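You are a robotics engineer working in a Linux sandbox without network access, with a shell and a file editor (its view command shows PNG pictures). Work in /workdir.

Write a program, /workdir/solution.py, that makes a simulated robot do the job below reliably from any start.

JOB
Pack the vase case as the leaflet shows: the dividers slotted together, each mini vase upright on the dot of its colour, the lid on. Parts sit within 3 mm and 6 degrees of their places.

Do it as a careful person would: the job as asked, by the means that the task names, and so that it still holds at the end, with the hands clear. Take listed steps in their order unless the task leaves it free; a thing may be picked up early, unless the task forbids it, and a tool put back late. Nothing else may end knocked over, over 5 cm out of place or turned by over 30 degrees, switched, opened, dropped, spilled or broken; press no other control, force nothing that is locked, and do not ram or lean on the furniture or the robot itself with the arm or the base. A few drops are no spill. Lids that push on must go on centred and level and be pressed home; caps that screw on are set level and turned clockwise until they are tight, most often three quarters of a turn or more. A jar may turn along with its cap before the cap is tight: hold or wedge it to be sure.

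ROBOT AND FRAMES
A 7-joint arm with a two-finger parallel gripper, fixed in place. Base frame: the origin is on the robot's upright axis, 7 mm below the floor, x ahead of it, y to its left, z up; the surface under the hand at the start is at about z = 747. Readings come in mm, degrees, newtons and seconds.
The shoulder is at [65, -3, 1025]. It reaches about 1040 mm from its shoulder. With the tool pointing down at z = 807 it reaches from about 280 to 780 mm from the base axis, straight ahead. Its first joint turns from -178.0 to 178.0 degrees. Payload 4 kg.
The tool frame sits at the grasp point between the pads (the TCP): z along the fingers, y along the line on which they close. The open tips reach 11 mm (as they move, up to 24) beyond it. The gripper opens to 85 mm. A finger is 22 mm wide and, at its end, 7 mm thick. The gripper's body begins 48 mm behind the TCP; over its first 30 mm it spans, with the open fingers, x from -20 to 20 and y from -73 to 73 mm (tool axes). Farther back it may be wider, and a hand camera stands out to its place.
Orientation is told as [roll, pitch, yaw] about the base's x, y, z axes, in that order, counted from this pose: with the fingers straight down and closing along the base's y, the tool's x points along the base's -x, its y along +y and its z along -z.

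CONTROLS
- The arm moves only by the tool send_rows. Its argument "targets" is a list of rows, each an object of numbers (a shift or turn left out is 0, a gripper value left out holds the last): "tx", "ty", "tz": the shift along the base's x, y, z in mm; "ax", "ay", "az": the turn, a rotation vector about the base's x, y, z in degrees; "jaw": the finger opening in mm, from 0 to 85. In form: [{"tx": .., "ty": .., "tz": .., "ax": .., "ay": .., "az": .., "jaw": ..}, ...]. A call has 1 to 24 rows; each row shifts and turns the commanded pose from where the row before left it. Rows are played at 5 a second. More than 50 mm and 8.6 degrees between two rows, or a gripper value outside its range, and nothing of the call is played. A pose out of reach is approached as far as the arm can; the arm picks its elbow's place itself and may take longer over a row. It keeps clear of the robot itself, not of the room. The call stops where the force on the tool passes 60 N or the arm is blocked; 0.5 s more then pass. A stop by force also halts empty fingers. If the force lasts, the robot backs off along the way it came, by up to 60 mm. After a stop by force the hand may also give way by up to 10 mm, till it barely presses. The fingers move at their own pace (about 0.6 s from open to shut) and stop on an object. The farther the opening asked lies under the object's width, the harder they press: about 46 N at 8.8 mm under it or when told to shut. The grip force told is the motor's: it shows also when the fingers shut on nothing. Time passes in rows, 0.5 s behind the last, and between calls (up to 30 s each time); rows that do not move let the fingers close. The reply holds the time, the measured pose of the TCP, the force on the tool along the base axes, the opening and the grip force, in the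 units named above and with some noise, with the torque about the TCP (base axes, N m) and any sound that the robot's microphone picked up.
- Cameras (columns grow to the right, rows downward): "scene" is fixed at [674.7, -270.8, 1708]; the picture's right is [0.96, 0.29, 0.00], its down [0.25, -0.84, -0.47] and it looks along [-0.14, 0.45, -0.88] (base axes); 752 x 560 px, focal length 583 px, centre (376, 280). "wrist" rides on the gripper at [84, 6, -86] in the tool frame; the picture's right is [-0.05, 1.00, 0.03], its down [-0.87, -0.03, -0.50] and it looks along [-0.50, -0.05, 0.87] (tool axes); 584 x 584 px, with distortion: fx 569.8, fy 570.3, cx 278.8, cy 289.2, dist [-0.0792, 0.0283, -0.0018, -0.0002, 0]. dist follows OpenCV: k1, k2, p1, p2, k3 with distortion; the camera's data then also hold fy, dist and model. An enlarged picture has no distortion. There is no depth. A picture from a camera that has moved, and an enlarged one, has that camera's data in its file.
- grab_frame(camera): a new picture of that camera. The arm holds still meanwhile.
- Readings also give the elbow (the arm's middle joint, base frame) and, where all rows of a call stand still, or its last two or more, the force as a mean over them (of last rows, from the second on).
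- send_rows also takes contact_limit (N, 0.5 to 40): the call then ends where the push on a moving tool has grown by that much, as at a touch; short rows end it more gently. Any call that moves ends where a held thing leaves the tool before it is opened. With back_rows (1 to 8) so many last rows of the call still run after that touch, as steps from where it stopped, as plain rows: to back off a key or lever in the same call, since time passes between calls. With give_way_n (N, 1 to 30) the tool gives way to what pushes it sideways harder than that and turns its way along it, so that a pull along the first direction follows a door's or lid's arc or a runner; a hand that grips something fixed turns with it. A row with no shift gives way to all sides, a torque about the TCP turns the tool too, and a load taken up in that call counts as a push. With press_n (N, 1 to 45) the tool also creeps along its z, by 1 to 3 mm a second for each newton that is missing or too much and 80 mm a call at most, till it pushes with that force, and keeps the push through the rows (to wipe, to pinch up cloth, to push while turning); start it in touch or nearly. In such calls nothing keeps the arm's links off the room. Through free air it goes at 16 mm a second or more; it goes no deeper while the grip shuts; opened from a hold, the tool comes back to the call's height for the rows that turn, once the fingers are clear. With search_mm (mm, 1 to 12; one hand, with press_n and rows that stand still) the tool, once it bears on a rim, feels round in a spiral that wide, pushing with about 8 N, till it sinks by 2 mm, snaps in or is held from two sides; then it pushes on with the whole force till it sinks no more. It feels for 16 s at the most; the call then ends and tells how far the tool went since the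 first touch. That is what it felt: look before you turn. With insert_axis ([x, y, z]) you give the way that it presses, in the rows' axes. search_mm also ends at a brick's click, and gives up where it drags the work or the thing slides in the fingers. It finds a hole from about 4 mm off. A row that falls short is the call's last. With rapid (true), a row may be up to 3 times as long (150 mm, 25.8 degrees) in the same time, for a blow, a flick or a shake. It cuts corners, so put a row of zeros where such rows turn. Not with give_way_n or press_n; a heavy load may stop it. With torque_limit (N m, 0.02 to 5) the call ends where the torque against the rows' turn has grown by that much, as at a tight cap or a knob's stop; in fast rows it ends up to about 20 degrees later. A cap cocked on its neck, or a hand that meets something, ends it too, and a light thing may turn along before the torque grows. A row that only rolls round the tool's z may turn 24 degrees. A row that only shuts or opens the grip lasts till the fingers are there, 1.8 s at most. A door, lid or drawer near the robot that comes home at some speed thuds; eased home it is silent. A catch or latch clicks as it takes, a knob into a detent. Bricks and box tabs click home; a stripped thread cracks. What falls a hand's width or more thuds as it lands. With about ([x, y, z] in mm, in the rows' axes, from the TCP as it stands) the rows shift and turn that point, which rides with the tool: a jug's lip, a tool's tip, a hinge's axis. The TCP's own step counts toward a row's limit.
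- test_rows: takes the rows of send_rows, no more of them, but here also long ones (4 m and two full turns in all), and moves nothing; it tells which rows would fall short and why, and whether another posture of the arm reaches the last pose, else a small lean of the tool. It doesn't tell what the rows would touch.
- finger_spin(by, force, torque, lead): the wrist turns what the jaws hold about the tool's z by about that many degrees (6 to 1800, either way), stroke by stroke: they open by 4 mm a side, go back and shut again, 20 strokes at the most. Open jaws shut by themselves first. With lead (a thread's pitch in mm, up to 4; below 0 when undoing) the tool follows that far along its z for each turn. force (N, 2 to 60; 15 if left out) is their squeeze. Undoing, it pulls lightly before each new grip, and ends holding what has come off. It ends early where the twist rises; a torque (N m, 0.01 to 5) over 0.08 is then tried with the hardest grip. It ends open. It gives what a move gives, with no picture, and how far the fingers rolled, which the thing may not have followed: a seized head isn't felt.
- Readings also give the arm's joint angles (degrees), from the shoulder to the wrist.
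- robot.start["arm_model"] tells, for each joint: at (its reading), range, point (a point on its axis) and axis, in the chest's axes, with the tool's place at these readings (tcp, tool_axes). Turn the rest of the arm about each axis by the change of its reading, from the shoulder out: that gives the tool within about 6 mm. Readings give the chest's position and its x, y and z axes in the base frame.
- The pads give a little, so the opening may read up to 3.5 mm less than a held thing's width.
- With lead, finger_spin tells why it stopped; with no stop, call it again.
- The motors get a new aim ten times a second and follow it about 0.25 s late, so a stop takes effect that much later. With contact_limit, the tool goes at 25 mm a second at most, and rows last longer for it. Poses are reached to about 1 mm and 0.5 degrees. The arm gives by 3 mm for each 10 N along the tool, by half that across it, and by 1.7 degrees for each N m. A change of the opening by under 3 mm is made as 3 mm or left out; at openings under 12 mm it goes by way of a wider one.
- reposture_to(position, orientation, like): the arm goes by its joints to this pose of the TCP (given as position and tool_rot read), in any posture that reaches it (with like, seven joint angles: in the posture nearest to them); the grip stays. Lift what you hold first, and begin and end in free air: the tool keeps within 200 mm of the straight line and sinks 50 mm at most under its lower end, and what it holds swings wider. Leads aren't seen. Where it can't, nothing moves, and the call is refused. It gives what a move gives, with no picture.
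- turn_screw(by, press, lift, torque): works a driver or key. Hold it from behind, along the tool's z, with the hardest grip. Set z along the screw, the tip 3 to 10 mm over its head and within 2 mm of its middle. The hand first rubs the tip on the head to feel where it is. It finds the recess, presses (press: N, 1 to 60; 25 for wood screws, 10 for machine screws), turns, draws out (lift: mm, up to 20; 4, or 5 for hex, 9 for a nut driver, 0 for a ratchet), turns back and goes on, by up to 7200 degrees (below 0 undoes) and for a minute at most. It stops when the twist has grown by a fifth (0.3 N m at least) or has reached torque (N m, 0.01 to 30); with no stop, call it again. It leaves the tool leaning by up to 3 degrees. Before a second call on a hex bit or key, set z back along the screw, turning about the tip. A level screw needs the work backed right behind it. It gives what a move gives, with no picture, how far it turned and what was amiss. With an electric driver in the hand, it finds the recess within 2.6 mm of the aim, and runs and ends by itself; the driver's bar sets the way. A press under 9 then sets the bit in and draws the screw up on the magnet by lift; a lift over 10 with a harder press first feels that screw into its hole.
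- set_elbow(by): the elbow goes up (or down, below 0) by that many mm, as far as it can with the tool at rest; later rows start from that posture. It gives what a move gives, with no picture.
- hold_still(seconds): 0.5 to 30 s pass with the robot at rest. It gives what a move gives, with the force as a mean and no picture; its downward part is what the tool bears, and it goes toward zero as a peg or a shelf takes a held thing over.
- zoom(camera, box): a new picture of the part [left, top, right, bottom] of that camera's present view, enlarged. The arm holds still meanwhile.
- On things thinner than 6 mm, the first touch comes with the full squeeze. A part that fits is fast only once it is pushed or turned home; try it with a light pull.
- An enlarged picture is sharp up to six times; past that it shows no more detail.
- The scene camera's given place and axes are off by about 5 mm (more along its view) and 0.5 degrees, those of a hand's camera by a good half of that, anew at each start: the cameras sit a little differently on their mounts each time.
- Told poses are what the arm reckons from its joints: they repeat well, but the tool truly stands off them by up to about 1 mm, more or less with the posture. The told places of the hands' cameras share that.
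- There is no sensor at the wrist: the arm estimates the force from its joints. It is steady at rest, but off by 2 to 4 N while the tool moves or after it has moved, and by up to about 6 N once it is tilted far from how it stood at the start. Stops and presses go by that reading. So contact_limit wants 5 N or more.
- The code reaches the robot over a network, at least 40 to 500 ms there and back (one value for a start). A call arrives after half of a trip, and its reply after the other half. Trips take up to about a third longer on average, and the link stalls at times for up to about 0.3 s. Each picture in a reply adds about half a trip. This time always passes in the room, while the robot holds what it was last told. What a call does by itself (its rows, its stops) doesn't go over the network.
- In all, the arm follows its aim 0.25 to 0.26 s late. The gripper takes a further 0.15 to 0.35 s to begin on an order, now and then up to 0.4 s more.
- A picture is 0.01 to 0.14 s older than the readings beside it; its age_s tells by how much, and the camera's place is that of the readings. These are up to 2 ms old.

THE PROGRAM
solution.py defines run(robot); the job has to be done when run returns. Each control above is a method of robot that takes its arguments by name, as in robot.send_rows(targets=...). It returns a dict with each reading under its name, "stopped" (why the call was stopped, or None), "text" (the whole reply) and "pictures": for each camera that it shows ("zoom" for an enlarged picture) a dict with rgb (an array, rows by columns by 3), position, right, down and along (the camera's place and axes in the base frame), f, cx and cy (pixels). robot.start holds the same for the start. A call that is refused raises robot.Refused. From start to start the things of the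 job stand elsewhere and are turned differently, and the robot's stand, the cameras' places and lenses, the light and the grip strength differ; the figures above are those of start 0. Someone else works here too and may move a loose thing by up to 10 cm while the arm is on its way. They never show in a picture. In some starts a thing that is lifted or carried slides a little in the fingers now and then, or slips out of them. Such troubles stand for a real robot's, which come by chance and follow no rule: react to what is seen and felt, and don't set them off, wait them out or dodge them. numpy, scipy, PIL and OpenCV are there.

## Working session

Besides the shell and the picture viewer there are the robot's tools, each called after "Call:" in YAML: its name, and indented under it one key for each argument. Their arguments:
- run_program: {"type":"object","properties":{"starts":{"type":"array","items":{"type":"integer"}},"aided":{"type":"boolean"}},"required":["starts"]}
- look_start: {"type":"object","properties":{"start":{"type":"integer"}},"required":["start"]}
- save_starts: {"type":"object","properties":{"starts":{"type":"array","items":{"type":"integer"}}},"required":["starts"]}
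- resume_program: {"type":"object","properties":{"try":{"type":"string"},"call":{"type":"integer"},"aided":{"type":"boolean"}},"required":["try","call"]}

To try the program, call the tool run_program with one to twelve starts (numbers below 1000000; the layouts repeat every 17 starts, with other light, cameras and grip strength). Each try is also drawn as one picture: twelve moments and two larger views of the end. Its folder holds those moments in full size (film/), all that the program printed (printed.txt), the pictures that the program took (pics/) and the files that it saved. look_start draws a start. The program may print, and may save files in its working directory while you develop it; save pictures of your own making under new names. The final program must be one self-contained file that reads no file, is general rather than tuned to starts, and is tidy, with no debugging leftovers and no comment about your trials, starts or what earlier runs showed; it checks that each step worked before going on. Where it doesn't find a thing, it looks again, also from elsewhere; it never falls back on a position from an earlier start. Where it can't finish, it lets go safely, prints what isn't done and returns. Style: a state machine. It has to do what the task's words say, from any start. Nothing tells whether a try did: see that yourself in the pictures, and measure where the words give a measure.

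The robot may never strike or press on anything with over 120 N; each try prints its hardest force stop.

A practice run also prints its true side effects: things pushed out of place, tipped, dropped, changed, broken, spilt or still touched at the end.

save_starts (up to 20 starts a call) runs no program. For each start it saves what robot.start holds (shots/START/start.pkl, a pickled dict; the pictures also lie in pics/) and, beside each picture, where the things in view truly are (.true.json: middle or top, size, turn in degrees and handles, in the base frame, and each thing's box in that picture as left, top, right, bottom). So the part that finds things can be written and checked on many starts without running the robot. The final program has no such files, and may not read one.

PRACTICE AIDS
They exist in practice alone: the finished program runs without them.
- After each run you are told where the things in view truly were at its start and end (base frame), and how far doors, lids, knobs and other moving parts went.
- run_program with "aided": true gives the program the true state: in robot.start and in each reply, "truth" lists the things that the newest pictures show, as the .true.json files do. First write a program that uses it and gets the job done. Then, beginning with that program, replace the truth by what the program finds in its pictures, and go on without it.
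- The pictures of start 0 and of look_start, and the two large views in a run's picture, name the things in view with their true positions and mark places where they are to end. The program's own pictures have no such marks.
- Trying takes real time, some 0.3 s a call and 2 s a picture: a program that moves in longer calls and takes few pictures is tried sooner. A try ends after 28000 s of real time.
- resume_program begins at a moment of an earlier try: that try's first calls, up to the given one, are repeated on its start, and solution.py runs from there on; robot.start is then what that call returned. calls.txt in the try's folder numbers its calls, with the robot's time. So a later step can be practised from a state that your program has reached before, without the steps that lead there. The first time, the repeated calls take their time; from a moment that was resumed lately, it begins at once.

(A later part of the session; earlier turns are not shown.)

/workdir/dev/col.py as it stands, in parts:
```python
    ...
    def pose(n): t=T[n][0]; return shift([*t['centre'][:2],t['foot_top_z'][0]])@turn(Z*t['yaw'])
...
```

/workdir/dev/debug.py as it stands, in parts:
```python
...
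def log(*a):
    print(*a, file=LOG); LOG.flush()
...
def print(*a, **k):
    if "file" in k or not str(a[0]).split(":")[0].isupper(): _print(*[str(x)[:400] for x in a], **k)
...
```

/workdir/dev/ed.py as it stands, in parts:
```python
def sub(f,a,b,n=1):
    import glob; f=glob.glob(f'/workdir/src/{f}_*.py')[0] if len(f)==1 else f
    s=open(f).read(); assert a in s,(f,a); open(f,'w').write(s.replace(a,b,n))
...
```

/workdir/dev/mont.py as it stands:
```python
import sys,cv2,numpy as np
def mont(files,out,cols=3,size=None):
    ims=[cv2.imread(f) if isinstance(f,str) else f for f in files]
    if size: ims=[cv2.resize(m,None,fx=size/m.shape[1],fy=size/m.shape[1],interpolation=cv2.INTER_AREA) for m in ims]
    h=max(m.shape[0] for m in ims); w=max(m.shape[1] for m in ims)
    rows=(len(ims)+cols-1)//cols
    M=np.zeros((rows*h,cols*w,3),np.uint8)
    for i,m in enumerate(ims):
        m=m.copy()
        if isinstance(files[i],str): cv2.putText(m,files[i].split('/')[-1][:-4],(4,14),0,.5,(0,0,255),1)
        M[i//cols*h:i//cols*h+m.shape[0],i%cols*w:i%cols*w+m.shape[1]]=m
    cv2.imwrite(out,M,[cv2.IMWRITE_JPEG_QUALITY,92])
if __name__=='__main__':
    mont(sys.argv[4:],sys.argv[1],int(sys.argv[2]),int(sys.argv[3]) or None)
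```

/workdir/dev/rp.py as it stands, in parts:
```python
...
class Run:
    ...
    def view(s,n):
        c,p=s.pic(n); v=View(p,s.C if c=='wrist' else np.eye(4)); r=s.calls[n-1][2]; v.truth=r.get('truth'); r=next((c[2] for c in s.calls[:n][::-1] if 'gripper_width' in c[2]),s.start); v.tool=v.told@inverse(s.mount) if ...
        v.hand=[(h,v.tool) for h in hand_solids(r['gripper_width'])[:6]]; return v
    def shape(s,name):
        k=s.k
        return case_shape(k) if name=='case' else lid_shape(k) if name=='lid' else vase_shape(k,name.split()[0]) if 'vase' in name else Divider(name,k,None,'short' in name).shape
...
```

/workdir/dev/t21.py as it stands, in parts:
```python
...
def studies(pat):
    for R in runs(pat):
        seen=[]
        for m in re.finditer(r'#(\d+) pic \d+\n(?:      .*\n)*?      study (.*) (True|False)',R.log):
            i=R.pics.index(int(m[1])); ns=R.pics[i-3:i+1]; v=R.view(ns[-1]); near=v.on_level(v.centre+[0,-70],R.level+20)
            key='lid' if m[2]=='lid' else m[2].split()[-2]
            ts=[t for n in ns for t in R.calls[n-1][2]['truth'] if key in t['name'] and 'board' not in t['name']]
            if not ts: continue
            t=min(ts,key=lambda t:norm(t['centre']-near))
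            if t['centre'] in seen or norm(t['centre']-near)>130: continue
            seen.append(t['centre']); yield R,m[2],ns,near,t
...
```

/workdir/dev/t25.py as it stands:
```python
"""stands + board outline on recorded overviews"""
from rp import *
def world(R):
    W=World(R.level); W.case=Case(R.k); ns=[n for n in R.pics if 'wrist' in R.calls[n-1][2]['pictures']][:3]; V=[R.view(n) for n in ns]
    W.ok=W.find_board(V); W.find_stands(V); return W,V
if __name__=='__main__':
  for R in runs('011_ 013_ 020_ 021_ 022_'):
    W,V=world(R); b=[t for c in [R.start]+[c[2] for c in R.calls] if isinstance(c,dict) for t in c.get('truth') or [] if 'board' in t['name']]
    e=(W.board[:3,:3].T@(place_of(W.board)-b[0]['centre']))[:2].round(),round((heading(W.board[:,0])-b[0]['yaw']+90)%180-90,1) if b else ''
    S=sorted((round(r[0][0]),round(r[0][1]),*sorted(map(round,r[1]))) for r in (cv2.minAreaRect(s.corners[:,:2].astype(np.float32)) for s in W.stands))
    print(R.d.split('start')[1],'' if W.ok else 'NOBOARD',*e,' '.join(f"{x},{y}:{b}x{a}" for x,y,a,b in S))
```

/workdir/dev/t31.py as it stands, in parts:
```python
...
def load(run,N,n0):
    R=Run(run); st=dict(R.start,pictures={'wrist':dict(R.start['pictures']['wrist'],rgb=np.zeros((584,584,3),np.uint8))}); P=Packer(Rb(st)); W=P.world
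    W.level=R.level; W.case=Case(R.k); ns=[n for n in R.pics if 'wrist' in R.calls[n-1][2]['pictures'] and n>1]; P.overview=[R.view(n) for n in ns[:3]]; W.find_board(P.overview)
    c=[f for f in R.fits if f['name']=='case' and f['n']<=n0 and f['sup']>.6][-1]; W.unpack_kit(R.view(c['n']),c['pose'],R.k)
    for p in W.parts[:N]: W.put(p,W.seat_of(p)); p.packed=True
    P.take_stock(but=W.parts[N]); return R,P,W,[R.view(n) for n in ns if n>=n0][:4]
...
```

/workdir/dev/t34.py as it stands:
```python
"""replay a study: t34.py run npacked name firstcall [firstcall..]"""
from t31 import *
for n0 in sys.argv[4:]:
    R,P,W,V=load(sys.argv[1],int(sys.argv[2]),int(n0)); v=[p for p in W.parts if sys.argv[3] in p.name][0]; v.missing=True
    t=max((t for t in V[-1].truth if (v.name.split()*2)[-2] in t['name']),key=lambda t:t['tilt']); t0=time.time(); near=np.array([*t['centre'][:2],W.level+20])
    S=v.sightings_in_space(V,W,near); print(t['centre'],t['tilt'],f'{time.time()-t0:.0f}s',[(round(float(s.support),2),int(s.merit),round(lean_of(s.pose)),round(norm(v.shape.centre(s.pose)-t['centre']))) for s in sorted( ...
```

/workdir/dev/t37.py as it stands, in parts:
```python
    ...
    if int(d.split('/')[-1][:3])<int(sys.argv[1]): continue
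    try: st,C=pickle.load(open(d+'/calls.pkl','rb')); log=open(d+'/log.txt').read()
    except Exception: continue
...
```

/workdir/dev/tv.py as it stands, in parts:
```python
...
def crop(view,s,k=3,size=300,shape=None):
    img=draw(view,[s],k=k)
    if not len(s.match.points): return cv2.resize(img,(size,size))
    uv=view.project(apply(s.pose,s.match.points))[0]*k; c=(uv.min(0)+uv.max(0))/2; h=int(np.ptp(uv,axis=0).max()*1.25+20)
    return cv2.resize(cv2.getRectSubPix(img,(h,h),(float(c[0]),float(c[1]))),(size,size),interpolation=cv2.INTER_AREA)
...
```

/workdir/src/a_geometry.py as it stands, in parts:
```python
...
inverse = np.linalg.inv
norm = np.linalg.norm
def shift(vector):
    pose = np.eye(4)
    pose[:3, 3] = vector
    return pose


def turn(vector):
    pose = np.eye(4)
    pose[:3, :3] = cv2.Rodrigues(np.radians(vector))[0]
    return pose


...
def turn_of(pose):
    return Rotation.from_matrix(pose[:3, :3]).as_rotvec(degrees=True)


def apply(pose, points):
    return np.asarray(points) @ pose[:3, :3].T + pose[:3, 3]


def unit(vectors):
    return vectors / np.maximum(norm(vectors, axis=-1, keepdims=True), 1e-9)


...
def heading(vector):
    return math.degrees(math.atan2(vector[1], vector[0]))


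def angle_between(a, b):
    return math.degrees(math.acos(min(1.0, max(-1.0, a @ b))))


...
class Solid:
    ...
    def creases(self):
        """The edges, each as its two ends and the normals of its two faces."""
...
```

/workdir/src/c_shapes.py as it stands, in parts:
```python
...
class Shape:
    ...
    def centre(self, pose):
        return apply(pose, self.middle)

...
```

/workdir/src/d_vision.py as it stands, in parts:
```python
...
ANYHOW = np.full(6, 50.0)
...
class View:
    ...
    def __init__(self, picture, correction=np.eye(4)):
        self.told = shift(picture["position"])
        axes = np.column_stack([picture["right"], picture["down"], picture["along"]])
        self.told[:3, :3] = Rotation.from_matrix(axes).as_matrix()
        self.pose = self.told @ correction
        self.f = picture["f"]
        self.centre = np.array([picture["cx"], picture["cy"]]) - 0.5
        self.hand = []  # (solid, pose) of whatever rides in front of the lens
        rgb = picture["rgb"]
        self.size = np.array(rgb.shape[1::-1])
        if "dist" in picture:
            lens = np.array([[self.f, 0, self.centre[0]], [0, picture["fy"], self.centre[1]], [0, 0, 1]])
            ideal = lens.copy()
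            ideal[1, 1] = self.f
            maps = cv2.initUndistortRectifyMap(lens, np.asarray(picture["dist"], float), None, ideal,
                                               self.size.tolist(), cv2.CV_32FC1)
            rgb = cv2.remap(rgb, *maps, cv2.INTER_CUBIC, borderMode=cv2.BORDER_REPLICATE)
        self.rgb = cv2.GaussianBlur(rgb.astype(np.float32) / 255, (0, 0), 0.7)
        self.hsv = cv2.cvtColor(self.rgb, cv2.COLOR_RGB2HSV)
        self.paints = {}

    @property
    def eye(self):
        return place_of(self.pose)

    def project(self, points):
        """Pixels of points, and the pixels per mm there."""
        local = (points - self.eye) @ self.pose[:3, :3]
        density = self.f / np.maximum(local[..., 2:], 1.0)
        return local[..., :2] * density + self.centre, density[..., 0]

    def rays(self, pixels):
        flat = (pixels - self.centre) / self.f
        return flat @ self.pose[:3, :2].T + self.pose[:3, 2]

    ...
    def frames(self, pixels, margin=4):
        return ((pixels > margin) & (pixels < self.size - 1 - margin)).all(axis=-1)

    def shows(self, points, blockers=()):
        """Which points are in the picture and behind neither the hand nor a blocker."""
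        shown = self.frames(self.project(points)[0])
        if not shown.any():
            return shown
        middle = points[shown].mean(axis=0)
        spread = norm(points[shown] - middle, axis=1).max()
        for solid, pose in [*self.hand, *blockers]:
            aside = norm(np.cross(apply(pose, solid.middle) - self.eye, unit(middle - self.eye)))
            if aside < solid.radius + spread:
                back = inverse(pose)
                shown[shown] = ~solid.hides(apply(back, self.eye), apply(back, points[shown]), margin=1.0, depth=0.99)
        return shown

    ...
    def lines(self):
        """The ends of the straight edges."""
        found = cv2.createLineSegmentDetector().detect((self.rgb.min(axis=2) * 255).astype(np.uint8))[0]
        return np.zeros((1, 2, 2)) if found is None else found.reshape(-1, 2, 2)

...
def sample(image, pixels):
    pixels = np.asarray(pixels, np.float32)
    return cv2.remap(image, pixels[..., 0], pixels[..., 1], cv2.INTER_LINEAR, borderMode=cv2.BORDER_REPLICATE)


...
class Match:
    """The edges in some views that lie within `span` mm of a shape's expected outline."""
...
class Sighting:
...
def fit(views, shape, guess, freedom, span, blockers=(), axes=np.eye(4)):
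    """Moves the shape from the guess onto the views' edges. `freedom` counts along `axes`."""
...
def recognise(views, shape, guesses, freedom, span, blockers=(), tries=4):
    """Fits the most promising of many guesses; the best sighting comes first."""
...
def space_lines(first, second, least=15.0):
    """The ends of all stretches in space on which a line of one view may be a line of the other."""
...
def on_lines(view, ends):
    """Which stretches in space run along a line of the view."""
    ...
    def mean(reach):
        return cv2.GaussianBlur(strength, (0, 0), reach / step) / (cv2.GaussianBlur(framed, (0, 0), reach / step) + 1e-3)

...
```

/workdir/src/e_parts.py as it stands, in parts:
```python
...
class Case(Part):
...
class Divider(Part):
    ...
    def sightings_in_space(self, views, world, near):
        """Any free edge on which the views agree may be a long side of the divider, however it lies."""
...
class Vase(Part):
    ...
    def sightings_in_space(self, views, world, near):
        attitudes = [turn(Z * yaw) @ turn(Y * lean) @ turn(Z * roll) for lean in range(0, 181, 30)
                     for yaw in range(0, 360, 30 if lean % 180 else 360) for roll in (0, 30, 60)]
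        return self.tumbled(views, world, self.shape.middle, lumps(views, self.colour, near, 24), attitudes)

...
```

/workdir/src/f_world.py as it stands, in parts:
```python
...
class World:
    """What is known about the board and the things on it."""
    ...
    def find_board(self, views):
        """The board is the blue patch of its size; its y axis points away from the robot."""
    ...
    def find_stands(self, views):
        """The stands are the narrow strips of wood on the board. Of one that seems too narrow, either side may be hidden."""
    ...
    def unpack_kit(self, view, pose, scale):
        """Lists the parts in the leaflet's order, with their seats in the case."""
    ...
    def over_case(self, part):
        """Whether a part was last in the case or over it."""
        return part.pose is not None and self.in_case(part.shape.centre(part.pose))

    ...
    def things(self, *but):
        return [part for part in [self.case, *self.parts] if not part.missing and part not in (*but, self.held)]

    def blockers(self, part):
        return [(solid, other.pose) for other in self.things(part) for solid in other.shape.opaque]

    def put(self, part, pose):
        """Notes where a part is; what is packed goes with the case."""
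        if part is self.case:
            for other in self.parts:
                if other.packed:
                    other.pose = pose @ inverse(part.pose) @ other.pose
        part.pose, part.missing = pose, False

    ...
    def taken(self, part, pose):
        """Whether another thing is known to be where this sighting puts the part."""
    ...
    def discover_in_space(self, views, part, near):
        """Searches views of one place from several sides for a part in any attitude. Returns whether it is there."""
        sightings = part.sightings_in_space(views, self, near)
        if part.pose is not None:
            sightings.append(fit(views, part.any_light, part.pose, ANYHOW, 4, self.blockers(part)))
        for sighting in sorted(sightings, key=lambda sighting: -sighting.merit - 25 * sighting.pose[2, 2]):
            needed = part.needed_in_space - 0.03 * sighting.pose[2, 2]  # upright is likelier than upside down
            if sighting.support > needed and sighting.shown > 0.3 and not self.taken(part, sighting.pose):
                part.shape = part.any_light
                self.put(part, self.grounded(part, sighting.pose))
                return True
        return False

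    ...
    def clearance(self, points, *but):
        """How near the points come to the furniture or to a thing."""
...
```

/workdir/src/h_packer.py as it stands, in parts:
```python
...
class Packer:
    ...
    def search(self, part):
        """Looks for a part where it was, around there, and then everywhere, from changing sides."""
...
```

View /workdir/v/a.jpg

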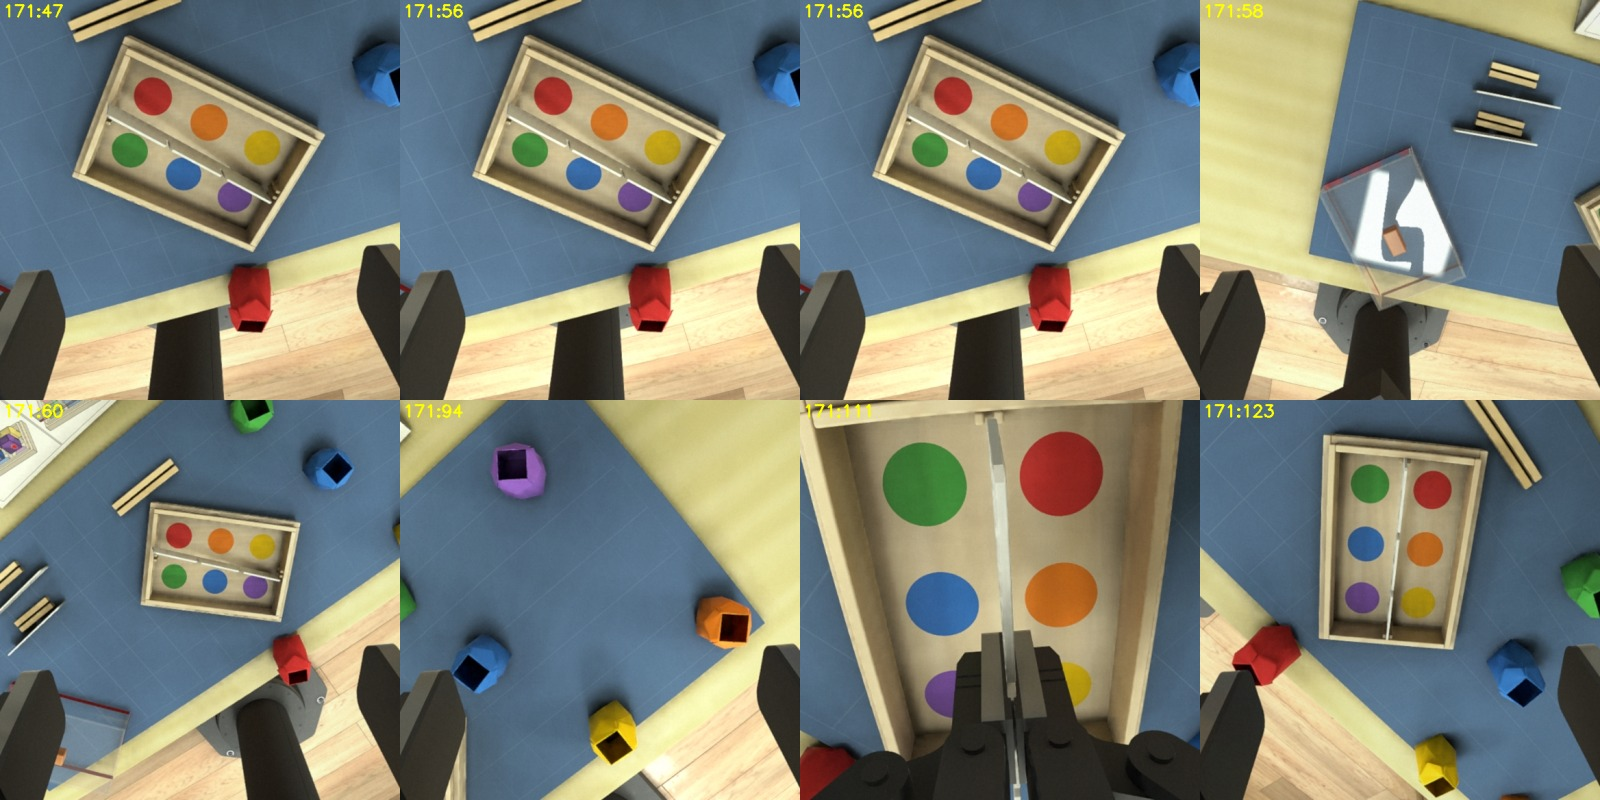

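```bash
cd /workdir && cat src/c_shapes.py; cat dev/t31.py
```

```text
# ------------------------------------------------------------------ shapes

# Nominal sizes of the kit; its true scale is measured on the case.
CELL = 50.0
INSIDE = np.array([75.1, 50.1])  # half the length and width of the case's floor
FLOOR, LEDGE, RIM = 6.0, 24.0, 32.9
LONG_HALF, SHORT_HALF, DIVIDER_HEIGHT = 74.5, 49.5, 29.0
VASE_HEIGHT = 54.0
LID_HALF, LID_TOP, HANDLE_TOP = np.array([83.3, 58.1]), 44.5, 61.4
BOARD_SIZE, BOARD_THICKNESS = np.array([805.0, 316.0]), 9.0
STAND_WIDTH, STAND_HEIGHT = 15.0, 8.0
CELLS = np.array([(i * CELL, j * CELL / 2, FLOOR) for i in (-1, 0, 1) for j in (-1, 1)])


def prism(outline, low, high):
    return Solid(np.vstack([at_height(outline, low), at_height(outline, high)]))


def sides(outline, z):
    """Ends and outward normal of each side of an anticlockwise outline."""
    corners = at_height(outline, z)
    return [(a, b, unit(np.cross(b - a, Z))) for a, b in zip(corners, np.roll(corners, -1, axis=0))]


def level_edges(outline, z, facing):
    return [(a, b, outward, facing) for a, b, outward in sides(outline, z)]


def posts(outline, low, high):
    walls = sides(outline, low)
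    return [(b, b + Z * (high - low), outward, following[2])
            for (_, b, outward), following in zip(walls, walls[1:] + walls[:1])]


def prism_edges(outline, low, high):
    return level_edges(outline, low, -Z) + level_edges(outline, high, Z) + posts(outline, low, high)


def border(a, b, face, outward):
    """The border of a patch of colour: an edge that is an outline from every side."""
    return a, b, face + 0.01 * outward, -face + 0.01 * outward


@dataclass
class Edges:
    """Edges with one paint on their inner side; without a paint, any edge will do."""
    paint: str
    segments: list
    spacing: float = 2.5
    against_itself: bool = True  # whether they show in front of the thing's own body


class Shape:
    """A part's solids, and sample points on the edges by which it is seen."""

    def __init__(self, scale, solids, groups, folds, clear=()):
        self.scale = scale
        self.opaque = [Solid(solid.corners * scale) for solid in solids]
        self.solids = self.opaque + [Solid(solid.corners * scale) for solid in clear]
        self.corners = np.vstack([solid.corners for solid in self.solids])
        self.skin = np.vstack([solid.skin(12) for solid in self.solids])
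        self.middle = (self.corners.min(axis=0) + self.corners.max(axis=0)) / 2
        self.radius = norm(self.corners - self.middle, axis=1).max()
        self.symmetries = [turn(Z * 360 * k / folds) for k in range(folds)]
        self.groups = groups
        samples, owners = [], []
        for number, group in enumerate(groups):
            for a, b, first, second in group.segments:
                count = max(1, round(norm(b - a) / group.spacing))
                for i in range(count):
                    samples.append([(a + (b - a) * (i + 0.5) / count) * scale, unit(b - a), first, second])
                    owners.append(number)
        self.points, self.tangents, self.first, self.second = np.array(samples).transpose(1, 0, 2)
        self.outward = unit(self.first + self.second)
        self.owners = np.array(owners)
        self.lone = np.array([not groups[number].against_itself for number in owners])

    def outline(self, eye):
        """The numbers of the samples that show from a point in the shape's frame."""
        sight = eye - self.points
        shown = np.flatnonzero((self.first * sight).sum(axis=1) * (self.second * sight).sum(axis=1) < 0)
        for solid in self.opaque:
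            beside = self.points[shown] + 0.4 * self.outward[shown]
            ends = np.where(self.lone[shown, None], 2 * beside - eye, beside)
            shown = shown[~solid.hides(eye, ends)]
        return shown

    def squashed(self, axis, share):
        """The shape as it looks when it is pressed thinner along an axis."""
        press = np.eye(3) - share * np.outer(axis, axis)
        other = copy.copy(self)
        other.points, other.opaque = self.points @ press, [Solid(solid.corners @ press) for solid in self.opaque]
        return other

    def centre(self, pose):
        return apply(pose, self.middle)

    def resting(self, attitude, point):
        """The pose in which the shape has this attitude and rests centred on the point."""
        pose = shift(point - self.centre(attitude)) @ attitude
        return shift(Z * (point[2] - apply(pose, self.corners)[:, 2].min())) @ pose

    def twin_near(self, pose, other):
        """Of the poses that look alike, the one nearest to another."""
        return min((pose @ symmetry for symmetry in self.symmetries), key=lambda twin: gap(twin, other)[1])


def mouth_edges(pose=np.eye(4)):
    outline = apply(pose, at_height(rectangle(11.35, 11.35), VASE_HEIGHT + 0.1))
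    return [border(a, b, Z, outward) for a, b, outward in sides(outline[:, :2], outline[0, 2])]


def case_shape(scale, vases=()):
    """`vases` are the poses of those in the case; each hides its dot and shows its mouth instead."""
    body, rim, inside = rectangle(85.55, 60.5), rectangle(79.6, 54.6), rectangle(*INSIDE)
    solids = [prism(body, 0, FLOOR)]
    for (x, y), top in ((body[1], LEDGE), (rim[1], RIM)):
        for side in (-1, 1):
            solids.append(Solid(box((side * INSIDE[0], side * x), (-y, y), (0, top))))
            solids.append(Solid(box((-x, x), (side * INSIDE[1], side * y), (0, top))))
    tops = [border(a, b, Z, outward) for outline in (rim, inside[::-1]) for a, b, outward in sides(outline, RIM)]
    vases = [shift(place_of(pose) / scale) @ attitude_of(pose) for pose in vases]
    empty = [cell for cell in CELLS if all(norm(cell - place_of(pose)) > CELL / 2 for pose in vases)]
    angles = np.radians(np.arange(0, 360, 15))
    circle = 15.45 * np.column_stack([np.cos(angles), np.sin(angles)])
    dots = [border(a, b, Z, outward) for cell in empty for a, b, outward in sides(circle + cell[:2], FLOOR + 0.1)]
    groups = [Edges("dot", dots, 4.0), Edges("wood", prism_edges(body, 0.4, LEDGE - 0.9), 3.0), Edges("light", tops, 5.0),
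              Edges("dark", [edge for pose in vases for edge in mouth_edges(pose)], 4.0)]
    return Shape(scale, solids, groups, folds=2)


def divider_shapes(scale, half, slots, slots_up):
    """The divider as it shows on the board, in any light, and in its seat: there by its lit top alone."""
    top, middle = DIVIDER_HEIGHT, DIVIDER_HEIGHT / 2
    outline = [(half - 2, 0), (half, 2), (half, top - 2), (half - 2, top)]
    for x in sorted(slots, reverse=True):
        outline += [(x + 3.3, top), (x + 1.25, top - 3.3), (x + 1.25, middle),
                    (x - 1.25, middle), (x - 1.25, top - 3.3), (x - 3.3, top)]
    outline = np.array(outline + [(2 - half, top), (-half, top - 2), (-half, 2), (2 - half, 0)])
    cuts = [2 - half] + [x + side * 3.3 for x in sorted(slots) for side in (-1, 1)] + [half - 2]
    teeth = list(zip(cuts[::2], cuts[1::2]))
    pieces = [box((2 - half, half - 2), (0, middle), (-1, 1)), *(box(tooth, (0, top), (-1, 1)) for tooth in teeth)]
    pieces += [box((side * half, side * (half - 3)), (2, top - 2), (-1, 1)) for side in (-1, 1)]
    stand = turn(X * 90) if slots_up else shift(Z * top) @ turn(X * -90)
    solids = [Solid(apply(stand, piece)) for piece in pieces]

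    def stood(edges):
        return [(*apply(stand, [a, b]), *apply(attitude_of(stand), [first, second])) for a, b, first, second in edges]

    faces = Edges("white", stood(level_edges(outline, -1, -Z) + level_edges(outline, 1, Z)), 2.0, against_itself=False)
    strips = [border(a, b, Z, outward) for left, right in (teeth if slots_up else [(cuts[0], cuts[-1])])
              for a, b, outward in sides(rectangle((right - left) / 2, 1) + [(left + right) / 2, 0], top)]
    rims = stood([border(a, b, Z, outward) for z in (-1, 1) for a, b, outward in sides(outline, z)])
    return [Shape(scale, solids, [edges], folds=2) for edges in (faces, Edges("", rims, 2.5), Edges("light", strips, 2.0))]


def vase_shape(scale, colour):
    def fourfold(*points):
        return np.vstack([apply(turn(Z * 90 * k), points) for k in range(4)])

    body = Solid(fourfold((16.8, 16.8, 0), (21.9, 0, 12), (14.4, 14.4, 45)))
    collar = Solid(fourfold((22.3, 0, 35.2), (16.3, 14, 45), (16.3, -14, 45), (11.4, 11.4, VASE_HEIGHT)))
    facets = Edges(colour, [*body.creases(), *collar.creases()], 2.0, against_itself=False)
    return Shape(scale, [body, collar], [facets, Edges("dark", mouth_edges(), 2.0)], folds=4)


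def lid_shape(scale):
    outline = rectangle(*LID_HALF)
    handle = prism(rectangle(14.85, 8.35), LID_TOP + 0.5, HANDLE_TOP)
    band = [border(a, b, outward, facing) for z, facing in ((-0.2, -Z), (7.5, Z))
            for a, b, outward in sides(rectangle(84.1, 59.0), z)]
    groups = [Edges("handle", list(handle.creases()), 1.5), Edges("band", band, 5.0),
              Edges("haze", level_edges(outline, LID_TOP, Z) + posts(outline, 8, LID_TOP), 5.0)]
    return Shape(scale, [handle], groups, folds=2, clear=[prism(outline, 0, LID_TOP)])


"""replay: world from a recorded run, study views, then plan.  t31.py run npacked firstcall"""
from t25 import *
import sys
class Rb:
    def __init__(s,st): s.start=st
def load(run,N,n0):
    R=Run(run); st=dict(R.start,pictures={'wrist':dict(R.start['pictures']['wrist'],rgb=np.zeros((584,584,3),np.uint8))}); P=Packer(Rb(st)); W=P.world
    W.level=R.level; W.case=Case(R.k); ns=[n for n in R.pics if 'wrist' in R.calls[n-1][2]['pictures'] and n>1]; P.overview=[R.view(n) for n in ns[:3]]; W.find_board(P.overview)
    c=[f for f in R.fits if f['name']=='case' and f['n']<=n0 and f['sup']>.6][-1]; W.unpack_kit(R.view(c['n']),c['pose'],R.k)
    for p in W.parts[:N]: W.put(p,W.seat_of(p)); p.packed=True
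    P.take_stock(but=W.parts[N]); return R,P,W,[R.view(n) for n in ns if n>=n0][:4]
if __name__=='__main__':
    R,P,W,V=load(sys.argv[1],int(sys.argv[2]),int(sys.argv[3])); v=W.parts[int(sys.argv[2])]; W.find_stands(P.overview+V)
    t=max((t for t in V[-1].truth if 'divider' in t['name']),key=lambda t:t['tilt']); print(W.discover_in_space(V,v,np.array(t['centre'])),[np.round([*r[0],*r[1]]) for r in (cv2.minAreaRect(s.corners[:,:2].astype(np.float32)) for s in W.stands)])
    loc=lambda:'%d,%d/%d'%(*apply(inverse(W.board),v.shape.centre(v.pose))[:2],heading((inverse(W.board)@v.pose)[:,0])%180)
    for i in range(6):
        print(loc()); t0=time.time()
        if P.planner.choose(v): print('plan'); break
        way=P.planner.shove(v); q=way[-1]@inverse(way[1])@v.pose; W.put(v,v.shape.resting(turn(Z*heading(q[:,0]))@turn(X*90),v.shape.centre(q)*[1,1,0]+Z*W.level)); print(f'{time.time()-t0:.0f}s',end=' ')
```

```bash
cd /workdir/dev && python t34.py 040_start171 0 long 63 79; cat > t40.py <<'E'
from t31 import *
R,P,W,V=load('040_start171',0,63); v=W.parts[0]; v.missing=True
t=[t for t in V[-1].truth if 'long' in t['name']][0]; print(t)
near=np.array([*t['centre'][:2],W.level+20]); S=sorted(v.sightings_in_space(V,W,near),key=lambda s:-s.merit)
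G=[shift(t['centre'])@turn(Z*t['yaw'])@turn(Y*a)@turn(X*b)@shift(-v.shape.middle) for a in (-11,11) for b in (-4,0,4)]
T=sorted((fit(V,v.any_light,g,ANYHOW,3,W.blockers(v)) for g in G),key=lambda s:-s.merit)
for s in S[:3]+T[:3]: print(round(s.support,2),round(s.shown,2),s.merit,v.shape.centre(s.pose)-t['centre'],turn_of(inverse(turn(Z*t['yaw']))@s.pose),W.taken(v,s.pose))
ims=[]
for s in (S[0],T[0]):
    for w in V: ims.append(crop(w,Sighting(s.pose,0,0,0,Match([w],v.any_light,s.pose,1,W.blockers(v))),size=400))
mont(ims,'/workdir/v/a.jpg',4)
E
python t40.py
```

```text
[609.0, 271.0, 783.0] 11 15s [(0.85, 236, 178, 53), (0.85, 232, 180, 53), (0.58, 122, 29, 51), (0.57, 110, 29, 51), (0.57, 106, 151, 51)]
[609.0, 271.0, 783.0] 11 15s [(0.7, 192, 16, 58), (0.62, 154, 2, 53), (0.58, 124, 151, 53), (0.58, 116, 158, 54), (0.58, 115, 151, 50)]
{'name': 'long divider', 'centre': [609.0, 271.0, 783.0], 'size': [150.0, 2.0, 29.0], 'yaw': -97.0, 'tilt': 11, 'foot_top_z': [755.0, 812.0]}
0.85 0.45 236 [-52.45  -4.73  -5.65] [  11.4  -179.38   -2.68] False
0.85 0.45 232 [-52.84  -0.7   -5.68] [  11.42 -179.51   -0.37] False
0.58 1.0 122 [-48.09   3.15  15.96] [-28.9   -1.87   7.17] False
0.75 1.0 381 [ 1.45 -0.46  0.65] [ 0.11 10.6  -0.16] False
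0.75 1.0 381 [ 1.45 -0.46  0.65] [ 0.11 10.6  -0.16] False
0.75 1.0 379 [ 1.45 -0.47  0.65] [ 0.11 10.6  -0.16] False
```

View /workdir/v/a.jpg

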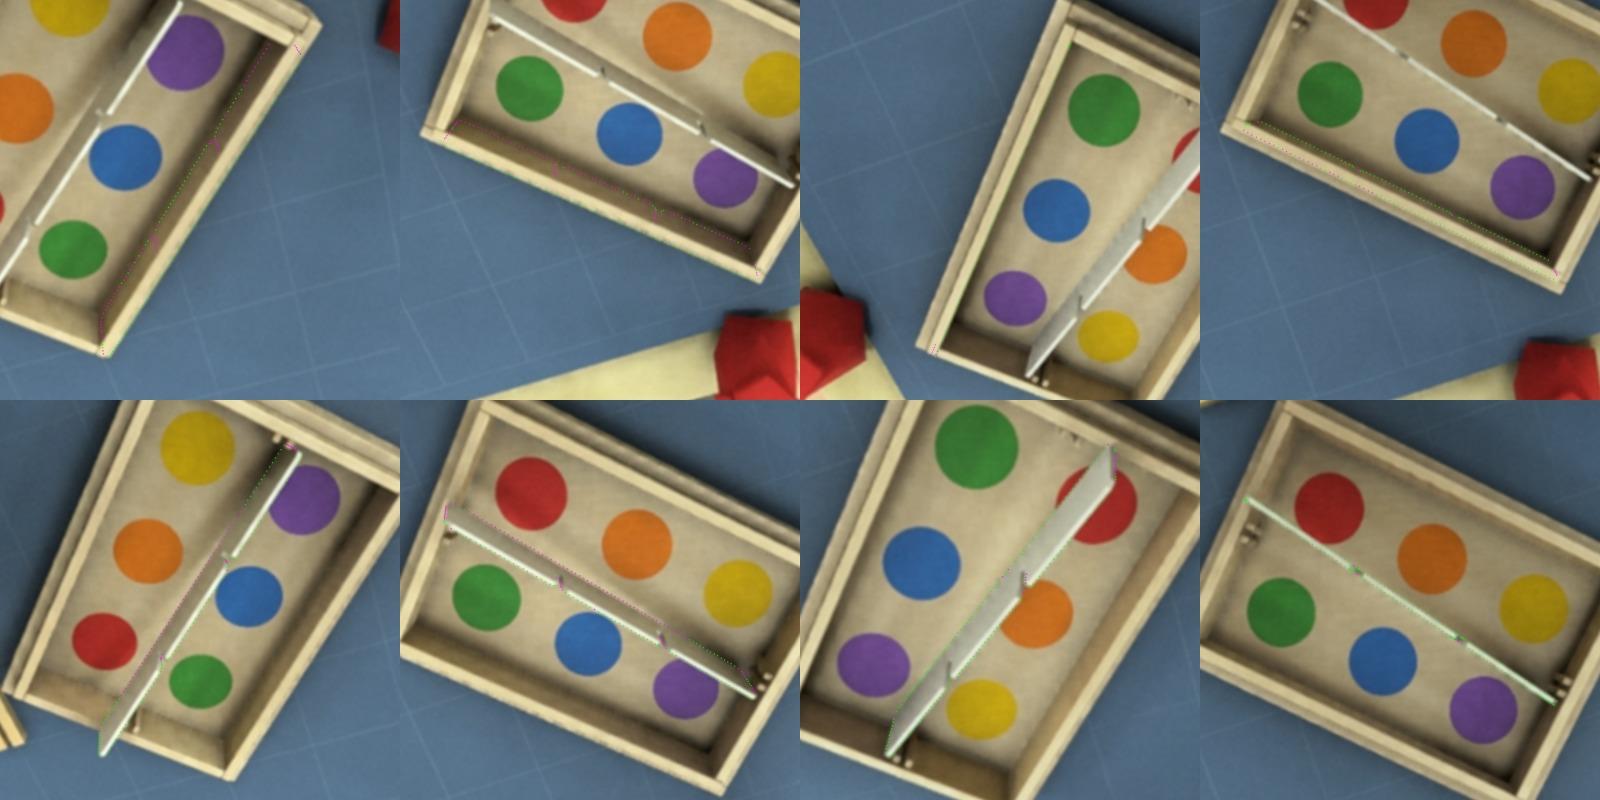

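```bash
cd /workdir/dev && cat > t41.py <<'E'
from t31 import *
R,P,W,views=load('040_start171',0,63); self=v=W.parts[0]; v.missing=True; world=W
t=[t for t in views[-1].truth if 'long' in t['name']][0]
near=np.array([*t['centre'][:2],W.level+20])
T=fit(views,v.any_light,shift(t['centre'])@turn(Z*t['yaw'])@turn(Y*11)@shift(-v.shape.middle),ANYHOW,3,W.blockers(v)).pose
ends = np.vstack([space_lines(*pair) for pair in itertools.combinations(views, 2)])
ends = ends[(abs(ends - near - Z * 30) < [250, 250, 62]).all(axis=(1, 2))]
cnt=sum(on_lines(view, ends) for view in views)
worth = (cnt - 2.5) * np.sqrt(norm(ends[:, 1] - ends[:, 0], axis=1))
L=apply(inverse(T),ends); on=(abs(L[...,1])<2.5).all(1)&((abs(L[...,2]-29)<3).all(1)|(abs(L[...,2])<3).all(1))
print(len(ends),(worth>0).sum(),[(int(c),round(w,1),int(l[0,2])) for c,w,l in zip(cnt[on],worth[on],L[on])])
edges=[]
for a, b in ends[np.argsort(-worth)[:(worth > 0).sum()]]:
    new = all(norm(apply(inverse(edge), [a, b])[:, 1:], axis=1).max() > 3 for edge in edges)
    if new and norm(b - a) < 2 * self.half + 5 and world.clearance((a + b)[None] / 2, self) > 0.7:
        edges.append(shift((a + b) / 2) @ turn(Z * heading(b - a)) @ turn(Y * (angle_between(unit(b - a), Z) - 90)))
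        if len(edges)<26: print(len(edges),apply(inverse(T),[a,b]).round().ravel())
print(len(edges))
guesses=[edge @ turn(X * roll) for edge in edges[:25] for roll in range(0, 360, 15)]
free = [guess for guess in guesses if world.clearance(self.shape.centre(guess)[None], self) > -1]
for s in recognise(views, self.any_light, free, ANYHOW, 3.8, world.blockers(self), 25): d=inverse(T)@s.pose; print(round(s.support,2),s.merit,(v.shape.centre(d)-v.shape.middle).round(),round(angle_between(d[:3,1],Y)))
E
python t41.py
```

```text
1037 446 [(4, np.float64(7.6), 28), (4, np.float64(6.3), 28), (4, np.float64(6.4), 28), (3, np.float64(2.0), 28), (4, np.float64(5.9), 28), (4, np.float64(9.9), 28), (4, np.float64(10.1), 28), (4, np.float64(9.8), 27), (4, np.float64(10.0), 27), (4, np.float64(6.6), 27), (3, np.float64(2.0), 27), (4, np.float64(6.4), 27), (3, np.float64(2.1), 27), (4, np.float64(10.1), 27), (4, np.float64(10.0), 27), (3, np.float64(2.6), 1), (3, np.float64(3.5), 2), (4, np.float64(9.8), 29), (4, np.float64(5.9), 28), (4, np.float64(9.9), 29), (4, np.float64(10.3), 29), (4, np.float64(6.5), 28), (4, np.float64(9.9), 29), (3, np.float64(2.0), 30), (3, np.float64(2.0), 28), (4, np.float64(10.1), 29), (4, np.float64(7.2), 28), (4, np.float64(9.9), 29), (4, np.float64(10.2), 29), (4, np.float64(6.4), 28), (4, np.float64(9.2), 28), (4, np.float64(10.2), 28), (4, np.float64(9.9), 28), (2, np.float64(-3.1), 1), (4, np.float64(7.6), 27), (4, np.float64(6.2), 29), (4, np.float64(9.7), 29)]
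1 [-67. -66.   9.  84. -45.  36.]
2 [-78.  43.   3.  71.  63.  31.]
3 [ 64.  59.  39. -81.  39.  12.]
4 [130. -63.   4. 208.  40.  20.]
5 [ 77.  65.  25.  93. -49.  27.]
6 [100. -40.  13.  86.  66.  11.]
7 [ 33. -45.  43. -67. -58.  25.]
8 [-13. -60.  15.  84. -47.  33.]
9 [ 71.  57.  27.  83. -41.  30.]
10 [ 75.  57.  28.  88. -40.  30.]
11 [  98. -102.    1.   42. -175.   -9.]
12 [-76. -44. -12. -87.  46. -13.]
13 [ 75. -44.  41. -10. -55.  26.]
14 [-120.   26.  -34.  -69.   93.  -24.]
15 [-115.   22.  -33.  -63.   88.  -24.]
16 [ -76.   98.  -24. -126.   33.  -33.]
17 [ -71.   94.  -23. -121.   29.  -31.]
18 [ -64.   87.  -20. -113.   24.  -30.]
19 [-118.   30.  -26.  -70.   92.  -17.]
20 [ 87.  23.  22.  96. -43.  23.]
21 [-69. -61.   1. -77.   0.  -0.]
22 [-80. -12. -10. -72. -72.  -8.]
23 [ -7. -50.  39. -54. -56.  31.]
24 [-75.   1.  29. -28.   1.  29.]
25 [-30.  -0.  33. -75.  -0.  34.]
114
0.7 190 [ 12. -54.  -9.] 171
0.65 157 [ 34. -50.  -0.] 7
0.67 137 [  4.  58. -25.] 173
0.58 126 [  6. -49.  17.] 30
0.58 83 [ 36. -51.  -5.] 171
0.57 74 [ -1.  58. -21.] 169
0.58 67 [-7. 54. -6.] 23
0.51 22 [ 31. -45.  21.] 150
0.51 20 [  6. -46.  15.] 41
0.5 1 [ 32. -45.  22.] 30
0.49 -7 [ 35. -55.   1.] 19
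0.49 -11 [-4. 49. -7.] 8
0.49 -14 [ 85. -11.   9.] 83
0.48 -31 [ 80. -12.  15.] 84
0.43 -74 [83. 12.  8.] 97
0.45 -76 [  8. -48.  -7.] 147
0.42 -83 [-77.   2. -22.] 98
0.41 -96 [ 13. -59.  -3.] 157
0.41 -132 [-6. 45. 15.] 29
0.33 -148 [-21. -58.  -6.] 10
0.39 -163 [-3. 48. 17.] 17
0.38 -179 [-18. -44.  31.] 150
0.38 -182 [ 1. 45. -9.] 151
0.34 -260 [-1. 39.  8.] 68
0.32 -278 [-4. 43. 14.] 42
```

```bash
cd /workdir/dev && cat t25.py | head -20; cat tv.py | head -30; cat ed.py; grep -c "study .* divider" ../runs/*/log.txt | grep -v ":0" | sed 's/..\/runs\///; s/\/log.txt//' | tr '\n' ' '
```

```text
"""stands + board outline on recorded overviews"""
from rp import *
def world(R):
    W=World(R.level); W.case=Case(R.k); ns=[n for n in R.pics if 'wrist' in R.calls[n-1][2]['pictures']][:3]; V=[R.view(n) for n in ns]
    W.ok=W.find_board(V); W.find_stands(V); return W,V
if __name__=='__main__':
  for R in runs('011_ 013_ 020_ 021_ 022_'):
    W,V=world(R); b=[t for c in [R.start]+[c[2] for c in R.calls] if isinstance(c,dict) for t in c.get('truth') or [] if 'board' in t['name']]
    e=(W.board[:3,:3].T@(place_of(W.board)-b[0]['centre']))[:2].round(),round((heading(W.board[:,0])-b[0]['yaw']+90)%180-90,1) if b else ''
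    S=sorted((round(r[0][0]),round(r[0][1]),*sorted(map(round,r[1]))) for r in (cv2.minAreaRect(s.corners[:,:2].astype(np.float32)) for s in W.stands))
    print(R.d.split('start')[1],'' if W.ok else 'NOBOARD',*e,' '.join(f"{x},{y}:{b}x{a}" for x,y,a,b in S))
"""offline helpers"""
import sys,pickle,glob,time
sys.path.insert(0,'/workdir/dev')
from mont import mont
exec(''.join(open(f).read() for f in sorted(glob.glob('/workdir/src/*.py'))))
np.set_printoptions(suppress=True,precision=2,linewidth=200)
def draw(view,sights,img=None,k=1):
    if img is None: img=cv2.resize((view.rgb[...,::-1]*255).astype(np.uint8),None,fx=k,fy=k,interpolation=cv2.INTER_CUBIC)
    for s in sights:
        if s is None or not len(s.match.points): continue
        uv=(view.project(apply(s.pose,s.match.points))[0]+.5)*k-.5
        for u,h in zip(uv,s.match.hits(s.pose)): cv2.circle(img,(int(round(u[0])),int(round(u[1]))),1 if k>1 else 0,(0,255,0) if h else (255,0,255),-1)
    return img
def crop(view,s,k=3,size=300,shape=None):
    img=draw(view,[s],k=k)
    if not len(s.match.points): return cv2.resize(img,(size,size))
    uv=view.project(apply(s.pose,s.match.points))[0]*k; c=(uv.min(0)+uv.max(0))/2; h=int(np.ptp(uv,axis=0).max()*1.25+20)
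    return cv2.resize(cv2.getRectSubPix(img,(h,h),(float(c[0]),float(c[1]))),(size,size),interpolation=cv2.INTER_AREA)
def tpose(t): return shift([*t['centre'][:2],t['foot_top_z'][0]])@turn(Z*t['yaw'])
def load6(s):
    d=pickle.load(open(f'/workdir/runs/006_start{s}/log.pkl','rb')); V=[]
    for t,p in [('start',d['start']['pictures']['wrist'])]+d['log']:
        if 'dist' in p:
            v=View(p); v.hand=[(h,v.told@inverse(d['M'])) for h in hand_solids(85)[:6]]; V.append((t,v))
    d['scale']=d['truth']['blue project board'][0]['size'][0]/805
    return d,V
S6=(1,2,7,8,10,12,13,14,16,22)
def sub(f,a,b,n=1):
    import glob; f=glob.glob(f'/workdir/src/{f}_*.py')[0] if len(f)==1 else f
    s=open(f).read(); assert a in s,(f,a); open(f,'w').write(s.replace(a,b,n))
def cut(f,a,b,new):
    import glob; f=glob.glob(f'/workdir/src/{f}_*.py')[0] if len(f)==1 else f
    s=open(f).read(); i=s.index(a); j=s.index(b,i+1) if b else len(s); open(f,'w').write(s[:i]+new+s[j:])
021_start104:4 021_start107:11 021_start109:5 021_start114:12 021_start13:5 021_start8:12 022_start121:1 022_start13:9 022_start131:11 029_start131:19 030_start131:4 031_start13:9 034_start13:13 035_start141:22 035_start142:2 035_start143:19 035_start145:11 038_start155:1 039_start162:1 039_start163:1 040_start170:25 040_start171:9 040_start172:4 040_start174:3 040_start175:11 040_start176:9 040_start177:10 
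```

```bash
cd /workdir/dev && cat > t42.py <<'E'
"""all recorded divider studies: t42.py half(0/1) [filter]"""
from t31 import *
RUNS='021_start104 021_start107 021_start109 021_start114 021_start13 021_start8 022_start121 022_start13 022_start131 029_start131 031_start13 034_start13 035_start141 035_start142 035_start143 035_start145 038_start155 039_start162 039_start163 040_start170 040_start171 040_start172 040_start174 040_start175 040_start176 040_start177'.split()
def cases(run):
    R=Run(run); n=0; out=[]; seen=[]
    for l in R.log.split('\n'):
        m=re.match(r'   #(\d+) pic',l)
        if m: n=int(m[1])
        m=re.match(r'      study (.* divider) (\w+)',l)
        if m: out.append((n,m[1],m[2]))
    W=World(R.level); W.case=Case(R.k); ns=[n for n in R.pics if 'wrist' in R.calls[n-1][2]['pictures'] and n>1]; O=[R.view(n) for n in ns[:3]]; W.find_board(O)
    for n,name,ok in out:
        vn=[k for k in ns if k<=n][-4:]; V=[R.view(k) for k in vn]
        if not V[-1].truth: continue
        ax=(V[-1].pose@turn(X*7))[:3,2]; near=V[-1].eye+ax*(W.level+20-V[-1].eye[2])/ax[2]
        T={}
        for v in V:
            for t in v.truth: T[t['name'],tuple(t['centre'])]=t
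        T=list(T.values()); c=[f for f in R.fits if f['name']=='case' and f['n']<=n and f['sup']>.6][-1]; W.unpack_kit(R.view(c['n']),c['pose'],R.k)
        me=[p for p in W.parts if p.name==name][0]
        for p in W.parts:
            f=[f for f in R.fits if f['name']==p.name and f['n']<=n and f['sup']>.6 and (f['shown']>.3 or f['who']=='load')]
            if f and p is not me and (norm(p.shape.centre(f[-1]['pose'])-near)>150 or any(norm(p.shape.centre(f[-1]['pose'])-t['centre'])<8 for t in T)): W.put(p,f[-1]['pose']); p.packed=W.over_case(p)
        W.find_stands(O+V)
        mine=[t for t in T if name.split()[-2] in t['name'] and all(norm(p.shape.centre(p.pose)-t['centre'])>8 for p in W.things(me,W.case)) and norm((t['centre']-near)[:2])<150]
        t=min(mine,key=lambda t:norm(t['centre']-near)) if mine else None
        key=np.r_[t['centre'] if t else near*0,near/8]
        if any(norm(key-k)<10 for k in seen): continue
        seen.append(key); yield R,W,V,me,near,t,n,ok
if __name__=='__main__':
  for run in [r for r in RUNS if re.search(sys.argv[2] if len(sys.argv)>2 else '',r)][int(sys.argv[1])::2]:
    for R,W,V,me,near,t,n,ok in cases(run):
        t0=time.time(); S=[]; f=me.sightings_in_space
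        me.sightings_in_space=lambda *a:(S.extend(f(*a)),list(S))[1]
        r=W.discover_in_space(V,me,near); err=lambda p:round(norm(me.shape.centre(p)-t['centre'])) if t else 99
        good=[s for s in S if err(s.pose)<=4]; bad=[s for s in S if err(s.pose)>12 and s.shown>.3 and not W.taken(me,s.pose)]
        fm=lambda L:'%.2f/%d'%max((s.support,s.merit) for s in L) if L else '-'
        print(run.replace('_start',':'),n,me.name[:2],'T%d'%t['tilt'] if t else 'none',('ok' if err(me.pose)<=4 else 'WRONG%d'%err(me.pose)) if r else 'MISS' if t else 'ok-',fm(good),fm(bad),f'{time.time()-t0:.0f}s',flush=True)
E
export OMP_NUM_THREADS=1 OPENBLAS_NUM_THREADS=1; (python t42.py 0 > /tmp/old0.txt 2>&1 &  python t42.py 1 > /tmp/old1.txt 2>&1; wait); cat /tmp/old0.txt /tmp/old1.txt | wc -l
```

```text
Still running in the background as job /tmp/bash_jobs.1000/a294016215ad (pid 12013).
```

```bash
cd /workdir/dev && rm -rf /tmp/src_bak6; cp -r ../src /tmp/src_bak6; python - <<'E'
from ed import *
sub('d','''        self.paints = {}

    @property''','''        self.paints = {}
        self.blind = np.zeros(rgb.shape[:2], np.uint8)

    def without(self, known):
        """The view, blind along the edges of some known (solid, pose) pairs."""
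        other = copy.copy(self)
        other.blind = self.blind.copy()
        for solid, pose in known:
            eye = apply(inverse(pose), self.eye)
            ends = [(a, b) for a, b, *faces in solid.creases() if np.dot(faces, eye - a).max() > 0]
            cv2.polylines(other.blind, self.project(apply(pose, ends))[0].round().astype(np.int32), False, 1, 4)
        other.lines = self.lines[sample(other.blind, np.linspace(self.lines[:, 0], self.lines[:, 1], 9)).mean(axis=0) < 0.8]
        return other

    @property''')
sub('d','''        shown = self.frames(self.project(points)[0])
        if not shown.any():
            return shown
''','''        pixels = self.project(points)[0]
        shown = self.frames(pixels)
        columns, rows = pixels[shown].round().astype(int).T
        shown[shown] = self.blind[rows, columns] == 0
        if not shown.any():
            return shown
''')
sub('f','''        sightings = part.sightings_in_space(views, self, near)
''','''        known = self.blockers(part) + [(stand, self.board) for stand in self.stands]
        views = [view.without(known) for view in views]
        sightings = part.sightings_in_space(views, self, near)
''')
E
cat /tmp/old0.txt /tmp/old1.txt | wc -l
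```

```text
77
```

```bash
cd /workdir/dev && cat /tmp/old0.txt /tmp/old1.txt | awk '{print $5}' | sed 's/[0-9]*$//' | sort | uniq -c | tr '\n' ' '; cat > both.sh <<'E'
#!/bin/bash
# both.sh script tag [filter]
export OMP_NUM_THREADS=1 OPENBLAS_NUM_THREADS=1; python $1 0 $3 > /tmp/${2}0.txt 2>&1 & python $1 1 $3 > /tmp/${2}1.txt 2>&1; wait
E
chmod +x both.sh; ./both.sh t42.py new
```

```text
      6        5 MISS       1 WRONG       3 in       1 last):      58 ok       8 ok- 
Still running in the background as job /tmp/bash_jobs.1000/db598082b3b4 (pid 12185).
```

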